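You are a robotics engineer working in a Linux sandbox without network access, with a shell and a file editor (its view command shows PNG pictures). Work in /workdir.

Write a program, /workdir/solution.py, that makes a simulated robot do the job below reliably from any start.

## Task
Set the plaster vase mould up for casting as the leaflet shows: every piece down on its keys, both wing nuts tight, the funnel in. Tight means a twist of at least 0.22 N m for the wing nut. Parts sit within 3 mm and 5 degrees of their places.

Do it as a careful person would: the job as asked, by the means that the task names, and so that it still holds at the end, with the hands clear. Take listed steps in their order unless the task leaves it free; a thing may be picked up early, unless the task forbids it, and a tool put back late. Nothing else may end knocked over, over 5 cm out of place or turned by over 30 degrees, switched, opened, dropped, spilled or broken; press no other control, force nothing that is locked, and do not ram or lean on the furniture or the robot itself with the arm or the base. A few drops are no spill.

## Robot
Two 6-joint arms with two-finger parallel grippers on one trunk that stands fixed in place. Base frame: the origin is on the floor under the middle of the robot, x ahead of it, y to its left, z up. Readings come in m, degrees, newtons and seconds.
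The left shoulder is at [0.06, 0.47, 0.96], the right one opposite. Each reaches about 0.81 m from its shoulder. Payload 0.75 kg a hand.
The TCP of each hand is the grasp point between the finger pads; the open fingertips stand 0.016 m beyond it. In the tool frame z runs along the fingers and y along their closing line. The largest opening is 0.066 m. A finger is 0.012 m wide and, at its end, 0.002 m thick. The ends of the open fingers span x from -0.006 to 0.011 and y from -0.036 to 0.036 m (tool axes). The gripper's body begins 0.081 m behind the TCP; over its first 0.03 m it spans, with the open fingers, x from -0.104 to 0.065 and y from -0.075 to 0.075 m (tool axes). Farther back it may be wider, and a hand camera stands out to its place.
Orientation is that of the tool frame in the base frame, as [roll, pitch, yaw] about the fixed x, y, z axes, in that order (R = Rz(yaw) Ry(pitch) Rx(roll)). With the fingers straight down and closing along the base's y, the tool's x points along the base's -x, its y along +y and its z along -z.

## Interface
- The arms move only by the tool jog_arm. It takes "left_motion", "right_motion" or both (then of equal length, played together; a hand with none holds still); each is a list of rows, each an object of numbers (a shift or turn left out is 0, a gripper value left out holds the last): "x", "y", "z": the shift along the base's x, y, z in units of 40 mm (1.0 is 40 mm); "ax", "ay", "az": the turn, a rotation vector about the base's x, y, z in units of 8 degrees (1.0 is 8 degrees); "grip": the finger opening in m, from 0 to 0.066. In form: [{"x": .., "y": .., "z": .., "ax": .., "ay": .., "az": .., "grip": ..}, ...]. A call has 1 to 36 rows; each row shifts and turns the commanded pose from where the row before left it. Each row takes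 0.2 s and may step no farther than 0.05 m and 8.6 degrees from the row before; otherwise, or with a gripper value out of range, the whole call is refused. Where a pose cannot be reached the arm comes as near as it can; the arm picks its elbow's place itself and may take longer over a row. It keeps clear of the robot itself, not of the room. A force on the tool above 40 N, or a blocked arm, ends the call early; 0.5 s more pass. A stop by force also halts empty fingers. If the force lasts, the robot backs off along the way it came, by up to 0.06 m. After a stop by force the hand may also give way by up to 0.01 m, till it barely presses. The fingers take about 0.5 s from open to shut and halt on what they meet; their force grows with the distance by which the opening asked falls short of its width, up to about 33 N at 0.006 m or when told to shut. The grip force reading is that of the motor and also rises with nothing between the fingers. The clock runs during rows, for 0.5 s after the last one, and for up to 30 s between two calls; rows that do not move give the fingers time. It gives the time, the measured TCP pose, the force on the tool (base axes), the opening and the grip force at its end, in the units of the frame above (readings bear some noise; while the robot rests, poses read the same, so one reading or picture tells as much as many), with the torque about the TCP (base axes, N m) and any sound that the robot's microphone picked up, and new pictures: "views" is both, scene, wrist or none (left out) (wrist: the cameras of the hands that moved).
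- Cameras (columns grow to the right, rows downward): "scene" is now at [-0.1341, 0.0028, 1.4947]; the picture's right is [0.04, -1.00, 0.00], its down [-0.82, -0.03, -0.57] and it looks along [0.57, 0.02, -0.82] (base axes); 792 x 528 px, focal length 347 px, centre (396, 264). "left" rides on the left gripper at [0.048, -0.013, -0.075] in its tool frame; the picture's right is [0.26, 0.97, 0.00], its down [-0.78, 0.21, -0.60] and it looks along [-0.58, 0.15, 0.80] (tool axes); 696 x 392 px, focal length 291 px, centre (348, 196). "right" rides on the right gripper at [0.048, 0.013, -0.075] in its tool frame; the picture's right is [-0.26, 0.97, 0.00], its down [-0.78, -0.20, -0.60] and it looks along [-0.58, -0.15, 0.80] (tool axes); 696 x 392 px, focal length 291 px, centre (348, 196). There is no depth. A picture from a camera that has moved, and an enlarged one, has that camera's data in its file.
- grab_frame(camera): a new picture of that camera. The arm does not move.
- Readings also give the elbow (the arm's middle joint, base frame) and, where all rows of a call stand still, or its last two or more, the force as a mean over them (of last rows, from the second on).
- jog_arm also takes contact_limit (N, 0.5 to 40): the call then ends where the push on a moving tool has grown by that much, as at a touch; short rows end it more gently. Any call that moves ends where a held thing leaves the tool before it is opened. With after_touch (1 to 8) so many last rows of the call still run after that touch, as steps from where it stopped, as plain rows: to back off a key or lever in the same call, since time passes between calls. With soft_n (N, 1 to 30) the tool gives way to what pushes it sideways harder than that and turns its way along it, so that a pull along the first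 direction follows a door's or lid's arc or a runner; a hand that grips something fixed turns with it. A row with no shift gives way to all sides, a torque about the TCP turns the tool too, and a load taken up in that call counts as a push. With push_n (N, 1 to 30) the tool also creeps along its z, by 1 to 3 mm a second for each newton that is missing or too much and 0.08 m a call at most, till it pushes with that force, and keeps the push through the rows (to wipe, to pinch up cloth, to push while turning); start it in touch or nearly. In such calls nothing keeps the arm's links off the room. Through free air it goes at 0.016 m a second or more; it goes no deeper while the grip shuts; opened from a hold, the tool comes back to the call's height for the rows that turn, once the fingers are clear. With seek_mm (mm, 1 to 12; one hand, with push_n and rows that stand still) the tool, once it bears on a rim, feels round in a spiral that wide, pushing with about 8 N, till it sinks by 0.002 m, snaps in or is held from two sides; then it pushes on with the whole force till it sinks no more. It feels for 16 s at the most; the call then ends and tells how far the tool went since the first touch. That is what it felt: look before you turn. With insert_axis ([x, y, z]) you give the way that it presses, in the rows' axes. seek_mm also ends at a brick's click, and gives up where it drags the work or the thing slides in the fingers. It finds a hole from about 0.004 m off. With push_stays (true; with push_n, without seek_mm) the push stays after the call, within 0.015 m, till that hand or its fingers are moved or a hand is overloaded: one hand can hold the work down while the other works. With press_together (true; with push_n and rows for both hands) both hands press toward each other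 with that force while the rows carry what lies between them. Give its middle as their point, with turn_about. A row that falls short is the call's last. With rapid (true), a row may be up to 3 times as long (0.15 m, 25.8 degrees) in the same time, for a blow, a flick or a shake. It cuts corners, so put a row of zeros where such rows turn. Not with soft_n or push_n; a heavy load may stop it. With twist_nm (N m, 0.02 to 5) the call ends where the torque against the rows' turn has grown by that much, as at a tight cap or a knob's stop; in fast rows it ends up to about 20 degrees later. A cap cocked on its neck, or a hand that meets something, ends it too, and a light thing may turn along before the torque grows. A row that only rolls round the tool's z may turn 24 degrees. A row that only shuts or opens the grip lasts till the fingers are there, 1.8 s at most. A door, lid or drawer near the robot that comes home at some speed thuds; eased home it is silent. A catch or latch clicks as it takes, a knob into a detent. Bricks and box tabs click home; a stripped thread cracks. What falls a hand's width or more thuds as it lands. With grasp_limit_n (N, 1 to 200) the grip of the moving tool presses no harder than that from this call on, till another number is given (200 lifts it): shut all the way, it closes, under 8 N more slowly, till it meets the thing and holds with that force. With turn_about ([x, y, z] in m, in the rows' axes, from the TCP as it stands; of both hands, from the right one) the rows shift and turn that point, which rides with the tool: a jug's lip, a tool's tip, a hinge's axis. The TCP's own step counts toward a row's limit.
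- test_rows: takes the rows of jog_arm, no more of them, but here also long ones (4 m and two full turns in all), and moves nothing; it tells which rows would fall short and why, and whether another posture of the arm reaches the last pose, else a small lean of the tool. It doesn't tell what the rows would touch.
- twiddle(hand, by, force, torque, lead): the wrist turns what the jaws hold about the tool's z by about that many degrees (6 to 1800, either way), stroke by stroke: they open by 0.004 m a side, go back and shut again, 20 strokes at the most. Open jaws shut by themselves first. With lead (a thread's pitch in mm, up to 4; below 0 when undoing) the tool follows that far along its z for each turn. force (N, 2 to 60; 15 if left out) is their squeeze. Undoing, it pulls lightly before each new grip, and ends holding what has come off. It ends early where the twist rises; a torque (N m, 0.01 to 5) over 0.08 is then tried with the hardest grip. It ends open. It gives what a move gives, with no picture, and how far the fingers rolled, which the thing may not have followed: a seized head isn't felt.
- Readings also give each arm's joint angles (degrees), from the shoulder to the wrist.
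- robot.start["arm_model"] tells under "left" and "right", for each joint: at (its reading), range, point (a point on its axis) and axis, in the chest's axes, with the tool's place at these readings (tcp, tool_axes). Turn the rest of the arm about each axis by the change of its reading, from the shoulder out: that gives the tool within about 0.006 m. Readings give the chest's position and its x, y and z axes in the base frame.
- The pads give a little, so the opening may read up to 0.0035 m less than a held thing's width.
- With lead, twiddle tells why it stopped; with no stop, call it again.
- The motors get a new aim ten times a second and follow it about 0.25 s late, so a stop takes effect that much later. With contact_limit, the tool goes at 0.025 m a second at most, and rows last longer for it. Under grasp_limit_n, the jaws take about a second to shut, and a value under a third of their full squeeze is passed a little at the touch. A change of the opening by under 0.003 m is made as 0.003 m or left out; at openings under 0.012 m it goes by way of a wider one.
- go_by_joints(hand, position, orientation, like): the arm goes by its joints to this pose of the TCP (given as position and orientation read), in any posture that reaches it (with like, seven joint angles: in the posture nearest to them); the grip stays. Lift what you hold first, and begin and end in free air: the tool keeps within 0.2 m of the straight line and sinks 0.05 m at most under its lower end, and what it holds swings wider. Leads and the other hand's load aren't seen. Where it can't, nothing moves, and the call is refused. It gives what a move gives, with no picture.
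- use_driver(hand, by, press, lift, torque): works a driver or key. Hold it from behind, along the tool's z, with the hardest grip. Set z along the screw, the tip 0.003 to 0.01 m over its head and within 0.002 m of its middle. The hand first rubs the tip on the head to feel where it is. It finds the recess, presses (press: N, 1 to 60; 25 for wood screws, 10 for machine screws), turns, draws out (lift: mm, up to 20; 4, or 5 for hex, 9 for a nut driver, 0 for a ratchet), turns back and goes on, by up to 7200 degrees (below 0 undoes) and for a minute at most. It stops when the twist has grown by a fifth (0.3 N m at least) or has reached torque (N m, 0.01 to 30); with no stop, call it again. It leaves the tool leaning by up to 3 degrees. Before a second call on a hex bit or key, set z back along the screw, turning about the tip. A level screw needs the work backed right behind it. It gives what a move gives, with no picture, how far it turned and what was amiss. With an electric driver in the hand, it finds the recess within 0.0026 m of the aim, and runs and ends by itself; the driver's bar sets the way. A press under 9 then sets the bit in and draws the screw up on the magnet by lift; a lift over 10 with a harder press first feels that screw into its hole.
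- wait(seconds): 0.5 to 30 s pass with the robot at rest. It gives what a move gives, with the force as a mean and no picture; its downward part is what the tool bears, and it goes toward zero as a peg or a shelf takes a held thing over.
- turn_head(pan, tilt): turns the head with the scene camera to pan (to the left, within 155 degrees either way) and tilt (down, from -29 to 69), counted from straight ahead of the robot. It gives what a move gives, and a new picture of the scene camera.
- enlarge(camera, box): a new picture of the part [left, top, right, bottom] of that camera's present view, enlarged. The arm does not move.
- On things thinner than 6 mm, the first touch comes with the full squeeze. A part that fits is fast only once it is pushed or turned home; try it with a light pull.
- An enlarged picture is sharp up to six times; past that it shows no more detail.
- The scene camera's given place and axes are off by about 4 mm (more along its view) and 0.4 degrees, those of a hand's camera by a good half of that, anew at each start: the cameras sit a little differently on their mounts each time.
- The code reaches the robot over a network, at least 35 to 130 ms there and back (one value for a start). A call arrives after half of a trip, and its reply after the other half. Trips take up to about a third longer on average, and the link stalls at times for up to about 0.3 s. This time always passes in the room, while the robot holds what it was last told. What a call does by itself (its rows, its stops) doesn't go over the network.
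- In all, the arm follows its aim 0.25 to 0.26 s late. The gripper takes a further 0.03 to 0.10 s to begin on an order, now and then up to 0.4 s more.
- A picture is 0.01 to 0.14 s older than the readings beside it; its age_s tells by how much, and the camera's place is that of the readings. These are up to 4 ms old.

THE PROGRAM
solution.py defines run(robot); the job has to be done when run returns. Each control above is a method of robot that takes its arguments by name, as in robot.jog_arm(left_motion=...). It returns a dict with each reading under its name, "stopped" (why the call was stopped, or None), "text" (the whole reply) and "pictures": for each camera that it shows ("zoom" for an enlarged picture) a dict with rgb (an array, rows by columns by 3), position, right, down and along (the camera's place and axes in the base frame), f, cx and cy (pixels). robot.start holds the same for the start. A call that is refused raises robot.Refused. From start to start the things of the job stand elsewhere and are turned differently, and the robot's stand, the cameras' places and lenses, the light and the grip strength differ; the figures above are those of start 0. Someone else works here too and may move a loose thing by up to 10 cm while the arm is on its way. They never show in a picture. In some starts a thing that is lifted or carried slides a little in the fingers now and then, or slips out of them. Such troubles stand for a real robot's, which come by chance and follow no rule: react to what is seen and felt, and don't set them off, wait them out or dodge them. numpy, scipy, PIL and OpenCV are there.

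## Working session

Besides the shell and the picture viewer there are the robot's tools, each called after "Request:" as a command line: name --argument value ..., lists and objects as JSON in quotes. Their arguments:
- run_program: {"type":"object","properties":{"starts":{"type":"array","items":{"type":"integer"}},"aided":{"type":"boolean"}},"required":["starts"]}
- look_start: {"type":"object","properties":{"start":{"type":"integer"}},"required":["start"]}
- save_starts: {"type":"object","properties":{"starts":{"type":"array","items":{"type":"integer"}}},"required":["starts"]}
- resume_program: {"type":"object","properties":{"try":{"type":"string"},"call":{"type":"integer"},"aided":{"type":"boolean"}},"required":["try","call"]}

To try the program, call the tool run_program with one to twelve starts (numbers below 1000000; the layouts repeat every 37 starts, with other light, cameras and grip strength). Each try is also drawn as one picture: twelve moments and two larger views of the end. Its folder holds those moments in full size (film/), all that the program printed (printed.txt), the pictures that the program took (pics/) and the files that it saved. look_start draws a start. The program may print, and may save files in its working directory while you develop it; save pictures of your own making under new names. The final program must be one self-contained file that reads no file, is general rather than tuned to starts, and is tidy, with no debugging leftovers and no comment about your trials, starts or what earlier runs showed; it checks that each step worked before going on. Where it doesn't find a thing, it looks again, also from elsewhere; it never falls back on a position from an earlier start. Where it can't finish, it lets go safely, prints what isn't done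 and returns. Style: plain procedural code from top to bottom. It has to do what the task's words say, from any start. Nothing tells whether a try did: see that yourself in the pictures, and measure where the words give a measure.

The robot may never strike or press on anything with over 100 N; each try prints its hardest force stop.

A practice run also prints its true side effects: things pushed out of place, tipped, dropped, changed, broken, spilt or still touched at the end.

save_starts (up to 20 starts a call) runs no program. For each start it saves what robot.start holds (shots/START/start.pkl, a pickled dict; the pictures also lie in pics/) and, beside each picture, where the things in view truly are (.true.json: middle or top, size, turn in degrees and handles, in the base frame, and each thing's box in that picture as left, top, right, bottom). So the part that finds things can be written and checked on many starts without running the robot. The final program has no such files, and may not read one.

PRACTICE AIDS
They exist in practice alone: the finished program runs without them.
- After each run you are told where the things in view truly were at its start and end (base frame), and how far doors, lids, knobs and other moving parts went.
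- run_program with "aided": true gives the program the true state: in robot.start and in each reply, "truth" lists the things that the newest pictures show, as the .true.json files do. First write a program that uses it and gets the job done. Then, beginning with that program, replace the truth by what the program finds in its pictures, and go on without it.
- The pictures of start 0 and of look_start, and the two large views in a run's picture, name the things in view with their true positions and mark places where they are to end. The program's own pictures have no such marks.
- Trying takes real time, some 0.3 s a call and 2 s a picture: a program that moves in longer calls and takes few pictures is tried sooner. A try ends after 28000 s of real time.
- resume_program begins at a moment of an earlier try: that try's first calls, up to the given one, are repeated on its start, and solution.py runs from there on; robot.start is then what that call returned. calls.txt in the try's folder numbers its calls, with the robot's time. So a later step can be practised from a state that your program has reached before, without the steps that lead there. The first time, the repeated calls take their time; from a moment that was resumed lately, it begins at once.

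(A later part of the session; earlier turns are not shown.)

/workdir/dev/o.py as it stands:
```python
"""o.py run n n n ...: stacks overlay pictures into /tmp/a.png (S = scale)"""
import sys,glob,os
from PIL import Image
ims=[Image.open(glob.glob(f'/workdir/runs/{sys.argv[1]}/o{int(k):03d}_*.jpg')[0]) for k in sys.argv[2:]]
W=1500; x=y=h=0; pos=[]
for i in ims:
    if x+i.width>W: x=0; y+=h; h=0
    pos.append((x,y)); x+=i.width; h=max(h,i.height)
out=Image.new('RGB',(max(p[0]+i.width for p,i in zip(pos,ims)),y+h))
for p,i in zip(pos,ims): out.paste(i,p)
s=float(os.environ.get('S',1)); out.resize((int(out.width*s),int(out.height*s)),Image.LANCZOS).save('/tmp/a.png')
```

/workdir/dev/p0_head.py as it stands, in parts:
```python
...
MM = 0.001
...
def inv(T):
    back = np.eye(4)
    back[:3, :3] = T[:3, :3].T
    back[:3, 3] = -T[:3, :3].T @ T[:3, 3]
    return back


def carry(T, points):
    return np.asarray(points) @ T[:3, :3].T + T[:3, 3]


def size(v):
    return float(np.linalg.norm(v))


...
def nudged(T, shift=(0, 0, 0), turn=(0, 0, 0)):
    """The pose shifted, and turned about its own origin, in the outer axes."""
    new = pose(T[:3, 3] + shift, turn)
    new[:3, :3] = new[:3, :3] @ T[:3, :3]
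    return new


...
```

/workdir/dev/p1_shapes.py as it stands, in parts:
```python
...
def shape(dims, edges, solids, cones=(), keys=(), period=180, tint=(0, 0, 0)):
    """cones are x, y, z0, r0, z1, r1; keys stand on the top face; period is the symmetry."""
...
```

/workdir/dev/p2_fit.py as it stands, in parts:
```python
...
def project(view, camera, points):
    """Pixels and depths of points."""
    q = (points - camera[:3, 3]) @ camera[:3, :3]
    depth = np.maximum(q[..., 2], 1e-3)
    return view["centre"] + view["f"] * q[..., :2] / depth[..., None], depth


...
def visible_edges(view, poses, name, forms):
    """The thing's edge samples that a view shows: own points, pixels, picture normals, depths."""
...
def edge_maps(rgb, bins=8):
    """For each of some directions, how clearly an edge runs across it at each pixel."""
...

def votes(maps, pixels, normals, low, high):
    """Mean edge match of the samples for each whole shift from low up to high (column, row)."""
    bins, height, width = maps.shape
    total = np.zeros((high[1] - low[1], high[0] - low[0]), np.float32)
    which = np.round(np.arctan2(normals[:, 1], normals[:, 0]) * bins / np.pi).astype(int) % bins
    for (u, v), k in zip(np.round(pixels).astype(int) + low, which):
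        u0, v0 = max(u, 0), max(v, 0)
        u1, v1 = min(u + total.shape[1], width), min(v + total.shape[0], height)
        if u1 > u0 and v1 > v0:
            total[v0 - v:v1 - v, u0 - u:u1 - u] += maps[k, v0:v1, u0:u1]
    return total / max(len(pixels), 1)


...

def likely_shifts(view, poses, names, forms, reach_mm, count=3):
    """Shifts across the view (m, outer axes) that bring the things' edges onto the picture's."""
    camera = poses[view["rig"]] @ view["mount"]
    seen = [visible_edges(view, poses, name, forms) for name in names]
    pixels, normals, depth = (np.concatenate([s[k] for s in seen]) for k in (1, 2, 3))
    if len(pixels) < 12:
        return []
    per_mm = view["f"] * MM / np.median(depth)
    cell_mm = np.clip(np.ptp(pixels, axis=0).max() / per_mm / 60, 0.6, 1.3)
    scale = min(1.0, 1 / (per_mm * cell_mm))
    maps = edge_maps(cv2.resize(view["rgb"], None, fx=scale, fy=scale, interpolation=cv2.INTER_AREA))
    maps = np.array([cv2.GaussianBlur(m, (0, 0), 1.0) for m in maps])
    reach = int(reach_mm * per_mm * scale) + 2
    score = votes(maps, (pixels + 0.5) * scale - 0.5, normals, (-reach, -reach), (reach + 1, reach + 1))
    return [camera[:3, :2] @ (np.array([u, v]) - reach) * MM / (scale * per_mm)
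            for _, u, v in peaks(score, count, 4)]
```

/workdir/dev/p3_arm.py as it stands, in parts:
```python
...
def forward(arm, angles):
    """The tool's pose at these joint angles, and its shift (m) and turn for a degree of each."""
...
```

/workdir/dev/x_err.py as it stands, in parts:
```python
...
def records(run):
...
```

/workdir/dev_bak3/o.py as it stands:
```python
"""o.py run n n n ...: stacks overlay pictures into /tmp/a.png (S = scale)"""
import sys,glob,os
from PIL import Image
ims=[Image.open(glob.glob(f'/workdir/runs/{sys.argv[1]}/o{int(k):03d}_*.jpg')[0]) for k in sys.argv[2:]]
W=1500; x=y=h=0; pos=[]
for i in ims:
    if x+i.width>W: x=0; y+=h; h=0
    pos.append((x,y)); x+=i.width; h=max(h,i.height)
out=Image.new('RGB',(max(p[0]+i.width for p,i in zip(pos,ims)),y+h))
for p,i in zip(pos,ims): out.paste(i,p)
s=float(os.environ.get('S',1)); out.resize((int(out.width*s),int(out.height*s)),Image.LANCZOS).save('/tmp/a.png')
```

```bash
cd /workdir/dev; cat > /tmp/t.py <<'E'
__name__='x'; exec(open('/workdir/dev/x_err.py').read())
def design(x,mode):
    T,J=forward(x.arm,x.arm.angles); J=J*np.r_[1000,1000,1000,1,1,1][:,None]
    cols=[J,np.eye(6)[:,:3]]; sd=[1,1,1.5,3,3,3, 5,3,3]
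    if mode>=1: cols+=[np.r_[T[:3,:3],np.zeros((3,3))]]; sd+=[1.5,1.5,3]
    if mode>=2: cols+=[np.eye(6)[:,3:]]; sd+=[.4]*3
    return np.hstack(cols),np.array(sd)
noise=np.r_[1.5,1.5,1.2,.4,.4,.5]
for mode in (0,1,2):
  allinn=[];big=[]
  for s in range(12):
    R=records(f'021_start{s}')
    for hand in('left','right'):
        r=[x for x in R if x.arm.name==hand]
        H=None;k=0
        for x in r:
            B,sd=design(x,mode)
            if H is None: H=np.diag(1/sd**2); g=np.zeros(len(sd))
            inn=x.err-B@np.linalg.solve(H,g)
            if not x.args[-1] and k>=2 and x.share>.5:
                allinn.append(inn)
                if np.abs(inn/noise).max()>4.5: big.append((s,hand[0],x.n,x.kind,x.held or x.args[0],x.share,inn.round(1),x.arm.angles.round()))
            if x.share>0.8 and (not x.args[-1]):
                w=1/noise**2/(1 if k<2 else max(1,np.abs(inn/noise).max()/2.5)**2); H=H+B.T@(B*w[:,None]); g=g+B.T@(w*x.err); k+=1
  a=np.abs(allinn); print(mode,len(a),'med',np.median(a,0).round(1),'p90',np.percentile(a,90,axis=0).round(1),'p98',np.percentile(a,98,axis=0).round(1),len(big))
for b in big: print(*b)
E
python3 /tmp/t.py | cut -c1-130
```

```text
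0 471 med [0.9 1.  0.7 0.2 0.2 0.2] p90 [3.1 3.3 3.1 1.4 1.1 1.2] p98 [8.5 6.8 7.2 4.2 3.2 3.1] 75
1 471 med [0.9 0.8 0.8 0.2 0.2 0.2] p90 [3.  3.4 3.1 1.4 1.1 1.2] p98 [8.4 6.4 7.2 4.2 3.2 3.1] 76
2 471 med [0.8 0.8 0.7 0.2 0.2 0.2] p90 [3.2 3.1 3.3 1.4 1.1 1.2] p98 [8.3 6.2 7.5 4.2 3.2 3.1] 77
0 l 23 thing base 0.93 [-5.8 -1.  -1.4  0.1  0.1  3. ] [ 27.  33.  88.  35.  33. -58.]
0 l 93 thing nut2 0.85 [ 1.7 -4.5 -0.6 -3.9  0.5  1.8] [ 15.  18. 115.  -0.  46. -76.]
0 r 17 load nut2 0.92 [ 3.   3.1 -0.3 -0.6 -1.4 -2.8] [ 60.  51.  63. -16.  40.  24.]
0 r 59 thing top 0.94 [ 1.5 -1.5 -0.9 -3.4 -1.7 -2.2] [33. 41. 77.  4. 81. 11.]
0 r 61 load top 0.89 [ 3.3 -1.5 -2.6 -1.9 -1.3 -3.6] [ 53.  54.  26.  12.  85. 140.]
0 r 131 load funnel 0.76 [ 3.4 -1.3 -3.1  0.2  0.2 -2.4] [60. 55. 25. -2. 73. -0.]
1 l 135 thing nut2 0.88 [-3.3  0.8  2.2 -1.4 -2.  -1.4] [ 25.  20. 113.   0.  47.  25.]
1 l 170 thing nut2 0.9 [-2.6  0.5 -1.3 -1.2 -3.2 -0.8] [ 36.  31.  68.  -0.  82. 120.]
1 r 75 thing bar 0.96 [-0.8  2.1 -0.7  0.1 -1.8 -0. ] [ 55.  46.  72. -17.  88. -31.]
1 r 77 load bar 0.84 [-3.9  0.2  4.4 -1.1 -2.3 -0.3] [ 53.  52.  35.  12.  65. 161.]
1 r 88 thing bar 0.96 [-1.8  0.9 -1.   0.1 -2.4  0.3] [ 55.  48.  64. -18.  92. -35.]
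1 r 91 thing bar 0.96 [-3.8  0.1 -0.7  0.2 -3.1  0.2] [ 56.  48.  63. -18.  93. -36.]
1 r 93 load bar 0.84 [ 7.4  1.7 -7.1 -0.4 -4.2  0.9] [ 52.  52.  34.  13.  67. 160.]
2 r 17 thing base 0.78 [-14.1   0.2  -8.    1.9  -1.3  -2.9] [46. 49. 60. -1. 37.  3.]
2 r 97 thing nut2 0.86 [-0.2 -4.   1.2  2.9 -0.7  0.5] [ 29.  47.  63.  -0.  70. -59.]
2 r 134 thing funnel 0.55 [ 0.9 -5.8 -7.3  4.1  0.5 -0. ] [ 41.  24. 100.   4.  36.  -9.]
2 r 136 load funnel 0.65 [ 2.7 -4.7 -7.   5.1  1.3  1.8] [57. 45. 38. -1. 74. -0.]
2 r 158 thing funnel 0.69 [-6.5 -5.9 -7.5  3.9 -0.3 -2.7] [ 36.  33.  85.  20.  53. -65.]
2 r 160 load funnel 0.65 [-0.  -1.1 -3.3  3.7  0.5  0.9] [55. 49. 30.  1. 79. -5.]
2 r 179 load funnel 0.78 [-4.1  0.8  2.3 -2.5  0.6 -1.2] [  27.   29.  100.   60.   47. -108.]
2 r 182 thing funnel 0.64 [-4.9 -5.6 -7.8  3.9 -0.  -2.3] [ 35.  33.  84.  21.  55. -72.]
2 r 184 load funnel 0.65 [ 4.  -5.5 -5.9  5.   2.6  2.2] [55. 47. 35.  1. 77. -4.]
2 r 205 load funnel 0.77 [-4.4  0.9  1.5 -2.1  0.7 -0.5] [  27.   26.  106.   73.   40. -116.]
2 r 208 thing funnel 0.51 [-6.5 -5.6 -7.4  3.7 -1.  -2.5] [ 35.  33.  85.  21.  53. -66.]
2 r 210 load funnel 0.64 [ 1.7 -4.6 -4.5  3.6  1.6  2.1] [55. 49. 30.  2. 79. -5.]
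2 r 231 load funnel 0.78 [-3.6  0.9  1.7 -2.1  0.8 -0.8] [  25.   32.   95.   58.   53. -113.]
2 r 234 thing funnel 0.92 [-6.8  3.3 -0.6  0.7 -0.2 -4.2] [41. 28. 93. -0. 39.  0.]
2 r 259 thing funnel 0.7 [ 1.3 -4.2 -7.1  4.8 -0.4  1.2] [ 37.  37.  77.  19.  55. -61.]
2 r 261 load funnel 0.64 [ 2.2 -6.5 -4.6  4.9  1.7  1. ] [56. 47. 34. -0. 78. -2.]
2 r 264 load funnel 0.64 [-4.8 -0.4 -6.4  1.6  0.5 -1.4] [ 39.  35.  72.  12.  64. -57.]
2 r 267 thing funnel 0.63 [ 0.8 -1.5 -7.9  4.5 -0.7  1.1] [ 36.  36.  80.  19.  55. -64.]
2 r 269 load funnel 0.64 [ 1.1 -3.3 -3.9  4.9  1.3  0.8] [56. 48. 32. -0. 80. -1.]
2 r 272 load funnel 0.64 [ 2.7 -3.3 -3.9  2.5  0.1  0.5] [ 36.  41.  64.  17.  69. -65.]
2 r 275 thing funnel 0.55 [-5.1 -5.  -7.8  4.3 -0.5 -2.5] [ 36.  36.  79.  20.  56. -70.]
2 r 277 load funnel 0.64 [ 2.  -4.2 -4.6  3.3  1.3  2.1] [55. 49. 31.  2. 78. -7.]
2 r 299 load funnel 0.7 [-5.3  1.4  3.4 -2.8  0.1 -1.7] [  24.   31.  100.   73.   50. -117.]
2 r 302 thing funnel 0.77 [-2.9 -4.7 -6.9  3.9 -0.7 -1.2] [ 36.  33.  84.  19.  51. -60.]
2 r 304 load funnel 0.64 [ 1.6 -3.5 -3.6  4.2  1.9  0.5] [56. 49. 31.  1. 79. -4.]
2 r 326 load funnel 0.63 [ 10.1  -1.  -14.6  -1.9   0.6  -4.7] [  26.   29.  103.   75.   44. -116.]
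2 r 329 thing funnel 0.72 [-2.6 -5.3 -6.5  3.8 -0.7 -1. ] [ 36.  33.  83.  19.  51. -60.]
2 r 331 load funnel 0.63 [ 1.3 -4.4 -3.   4.2  1.6  0.5] [56. 49. 32.  0. 78. -3.]
2 r 355 thing funnel 0.65 [ 0.8 -3.6 -7.7  4.5 -1.1  0.6] [ 36.  32.  86.  19.  49. -57.]
2 r 357 load funnel 0.62 [ 0.8 -3.6 -3.9  4.1  1.2  0.5] [56. 49. 29.  1. 81. -2.]
2 r 378 load funnel 0.79 [-3.2  1.4  2.4 -2.   0.4 -0.7] [  25.   29.  100.   67.   48. -113.]
2 r 381 thing funnel 0.65 [-5.5 -5.6 -7.2  4.   0.  -3. ] [ 36.  34.  83.  20.  53. -64.]
2 r 383 load funnel 0.63 [ 0.1 -3.8 -1.2  3.7  1.4 -0.4] [55. 48. 32.  2. 78. -6.]
3 l 23 thing foot 0.88 [13.2  0.9  0.4  0.1  0.1 -1.5] [ 47.  21. 112.  11.  41. -50.]
4 l 157 load nut2 0.89 [-0.3 -3.8 -9.   1.3 -2.5  0.7] [ 59.  55.  50.   1.  76. -31.]
4 r 21 load nut2 0.86 [ 2.3 -0.9 -8.1  1.4 -1.3  0.9] [ 60.  56.  48.   0.  76. -31.]
6 l 15 thing nut1 0.9 [-7.2 -0.9 -0.5  0.6 -2.2  3.8] [ 59.  47.  64.   0.  69. -31.]
6 l 17 load nut1 0.79 [-2.2  0.1  2.6  0.3 -1.8  1.3] [ 48.  28. 100.   5.  52. -43.]
6 l 19 thing nut1 0.87 [ 2.  -0.2  1.3  0.1 -0.2  4.9] [ 49.  28. 100.  -0.  53. -43.]
6 l 21 load nut1 0.56 [-9.8 -3.3 -0.1  0.6 -0.8  1.3] [  3.   9. 134.   2.  38. -88.]
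6 l 33 thing foot 0.53 [-17.9  -8.5  -6.1  -0.6   0.1   5.5] [ 32.  11. 128.  24.  25. -50.]
6 l 35 load foot 0.91 [-7.  -1.8  5.6  0.9 -1.2  0.1] [ 41.  31.  69.  17.  67. -49.]
6 l 40 thing blue1 0.93 [-21.6   2.9  -1.3   0.8   0.3   4.5] [ 23.  29.  92.  -0.  59. -66.]
6 l 42 load blue1 0.9 [-5.9 -2.6  7.   1.6 -1.3  1.1] [ 46.  44.  39.   4.  97. -38.]
6 r 25 thing base 0.62 [-14.6   3.  -11.5   3.7  -0.5  -1. ] [ 46.  54.  49.  13.  44. -22.]
8 l 7 thing pink1 0.71 [-1.2  6.5  1.1 -3.4 -0.5  1.5] [ 25.  56.  42.   9.  79. -68.]
8 l 15 thing nut1 0.85 [ 1.7 -3.6 -0.4  1.2  0.3  2.9] [ 58.  45.  68.   0.  67. -34.]
8 l 19 thing base 0.7 [-2.4 -9.   4.2 -0.9  5.1  2.7] [ 48.  32.  91. -28.  28.  45.]
8 l 30 thing blue1 0.91 [ 0.2  9.4 -0.8 -1.3 -0.2  0.3] [ 33.  38.  76.   0.  66. -58.]
8 l 43 thing pink1 0.89 [-0.6  2.2 -1.7 -0.2  2.5  4.3] [ 39.  22. 100.   0.  58. 127.]
8 l 78 thing nut1 0.8 [3.8 3.4 1.3 0.2 1.8 3.1] [ 27.  55.  49.  -0.  76. -64.]
8 l 80 load nut1 0.8 [-0.6  9.7  0.6 -0.1  0.3  0.6] [45. 23. 79.  6. 77. -8.]
8 l 269 thing nut1 0.51 [ 16.7 -11.5   0.4   4.9   5.   -2.5] [ 48.  25.  77.   0.  78. 148.]
8 r 21 thing base 0.86 [ 8.7 -9.7 -2.3  2.7  0.3  1.6] [ 39.  35.  86.  15.  27. -23.]
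8 r 56 thing top 0.94 [-2.1  4.   5.6  1.4 -2.   0.5] [ 23.  51.  57.  20.  65. -73.]
8 r 108 load nut2 0.88 [-0.6  9.6  4.7 -0.3  1.1 -2.4] [ 31.  32.  95. -14.  43.  54.]
9 l 93 thing bar 0.95 [ 8.8 -3.  -5.1  5.   3.5  1.8] [ 51.  40.  53.   4.  83. -37.]
10 r 145 load funnel 0.58 [ 2.  -2.  -0.9 -0.5  2.9  2. ] [ 29.  35.  96. -84.  12.  96.]
11 l 23 thing foot 0.8 [ 7.7  6.6 -0.3  2.1 -2.  -3.7] [   6.   14.  123.   15.   44. -100.]
11 l 35 thing blue2 0.8 [-3.   0.5 -2.6  1.  -4.2 -1.1] [ 25.  33.  86.  -1.  61. -65.]
11 l 45 thing blue2 0.79 [-2.7  0.6 -2.7  0.7 -3.8 -0.8] [ 24.  33.  85.  -0.  62. -67.]
11 l 118 thing nut2 0.86 [-4.   0.5 -0.2 -0.1 -4.4 -1.2] [ 40.  19.  86.   0.  74. 129.]
11 l 124 thing nut1 0.85 [-4.4  1.7 -0.2 -0.4 -4.1 -0.3] [53. 44. 45.  0. 92. 82.]
11 l 129 thing nut2 0.92 [-4.6 -0.3  1.1  0.3 -4.3 -1.7] [ 40.  19.  86.  -0.  76. 117.]
```

```bash
cd /workdir/dev
python3 - <<'E'
import re
s=open('p2_fit.py').read()
i=s.index('def likely_shifts')
s=s[:i]+'''def edge_finder(view, names, poses, forms, mover, scales):
    """For moves of a thing or rig, given in multiples of the scales, how the things' edge samples shift
    in a view (mm), and a function that tells how well each move brings them onto the picture's edges."""
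    camera = poses[view["rig"]] @ view["mount"]
    seen = [visible_edges(view, poses, name, forms) for name in names]
    points = np.vstack([carry(poses[name], own) for name, (own, *_) in zip(names, seen)])
    pixels, normals, depth = (np.concatenate([s[k] for s in seen]) for k in (1, 2, 3))
    if len(points) < 12:
        return None
    per_mm = view["f"] * MM / np.median(depth)
    zoom = min(1.0, 1 / (per_mm * np.clip(np.ptp(pixels, axis=0).max() / per_mm / 60, 0.6, 1.3)))
    maps = edge_maps(cv2.resize(view["rgb"], None, fx=zoom, fy=zoom, interpolation=cv2.INTER_AREA))
    maps = np.pad([cv2.GaussianBlur(m, (0, 0), 1.0) for m in maps], ((0, 0), (1, 1), (1, 1)))
    few = np.linspace(0, len(points) - 1, min(len(points), 150)).astype(int)
    points, pixels, which = points[few], pixels[few], direction_bins(normals[few], len(maps))
    rates = []
    for move in np.diag(scales) * (-0.1 if view["rig"] == mover else 0.1):
        moved = carry(nudged(poses[mover], move[:3] * MM, move[3:]) @ inv(poses[mover]), points)
        rates.append(10 * zoom * (project(view, camera, moved)[0] - pixels))
    rates, start = np.float32(rates), np.float32((pixels + 0.5) * zoom + 1)

    def match(moves):
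        u, v = ((start[:, k] + np.float32(moves) @ rates[..., k]).clip(0, maps.shape[2 - k] - 1).astype(np.int32)
                for k in (0, 1))
        return maps.take((which * maps.shape[1] + v) * maps.shape[2] + u).mean(axis=1)

    return rates.reshape(6, -1) / np.sqrt(len(few)), match


def likely_places(links, poses, forms, mover, slack, count=4):
    """Poses of a thing or rig, within some times its slack, at which the links' edges meet the pictures'."""
    finders = []
    for view in {id(view): view for view, _ in links}.values():
        names = [name for seen, name in links if seen is view and (view["rig"] == mover) != (name == mover)]
        finders += filter(None, [names and edge_finder(view, names, poses, forms, mover, np.array(slack, float))])
    if not finders:
        return []

    def score(moves):
        return np.mean([match(moves) for _, match in finders], axis=0) - 0.004 * np.sum(moves ** 2, axis=1)

    rates, chance = np.hstack([rate for rate, _ in finders]), np.random.default_rng(0)
    moves = chance.normal(size=(40000, 6)) * chance.uniform(0.2, 1, (40000, 1))
    moves = moves[np.argsort(-score(moves))[:150]]
    for cells in (1.5, 1.2, 0.9, 0.7, 0.5, 0.3):
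        spread = np.linalg.inv(rates @ rates.T / cells ** 2 + np.eye(6) * 4)
        trials = moves[:, None] + chance.multivariate_normal(np.zeros(6), spread, (len(moves), 40))
        trials[:, 0] = moves
        scores = score(trials.reshape(-1, 6)).reshape(len(moves), -1)
        moves = trials[np.arange(len(moves)), scores.argmax(axis=1)][np.argsort(-scores.max(axis=1))]
    best = []
    for move in moves:
        if len(best) < count and all(size((move - other) @ rates) > 3 for other in best):
            best.append(move)
    return [nudged(poses[mover], (move * slack)[:3] * MM, (move * slack)[3:]) for move in best]
'''
s=s.replace('''def votes(maps, pixels, normals, low, high):''','''def direction_bins(normals, bins):
    return np.round(np.arctan2(normals[:, 1], normals[:, 0]) * bins / np.pi).astype(np.int32) % bins


def votes(maps, pixels, normals, low, high):''')
s=s.replace('''    which = np.round(np.arctan2(normals[:, 1], normals[:, 0]) * bins / np.pi).astype(int) % bins
    for (u, v), k in zip(np.round(pixels).astype(int) + low, which):''','''    for (u, v), k in zip(np.round(pixels).astype(int) + low, direction_bins(normals, bins)):''')
open('p2_fit.py','w').write(s)
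E
python3 o.py 021_start2 134 234 136
```

```text
(no output)
```

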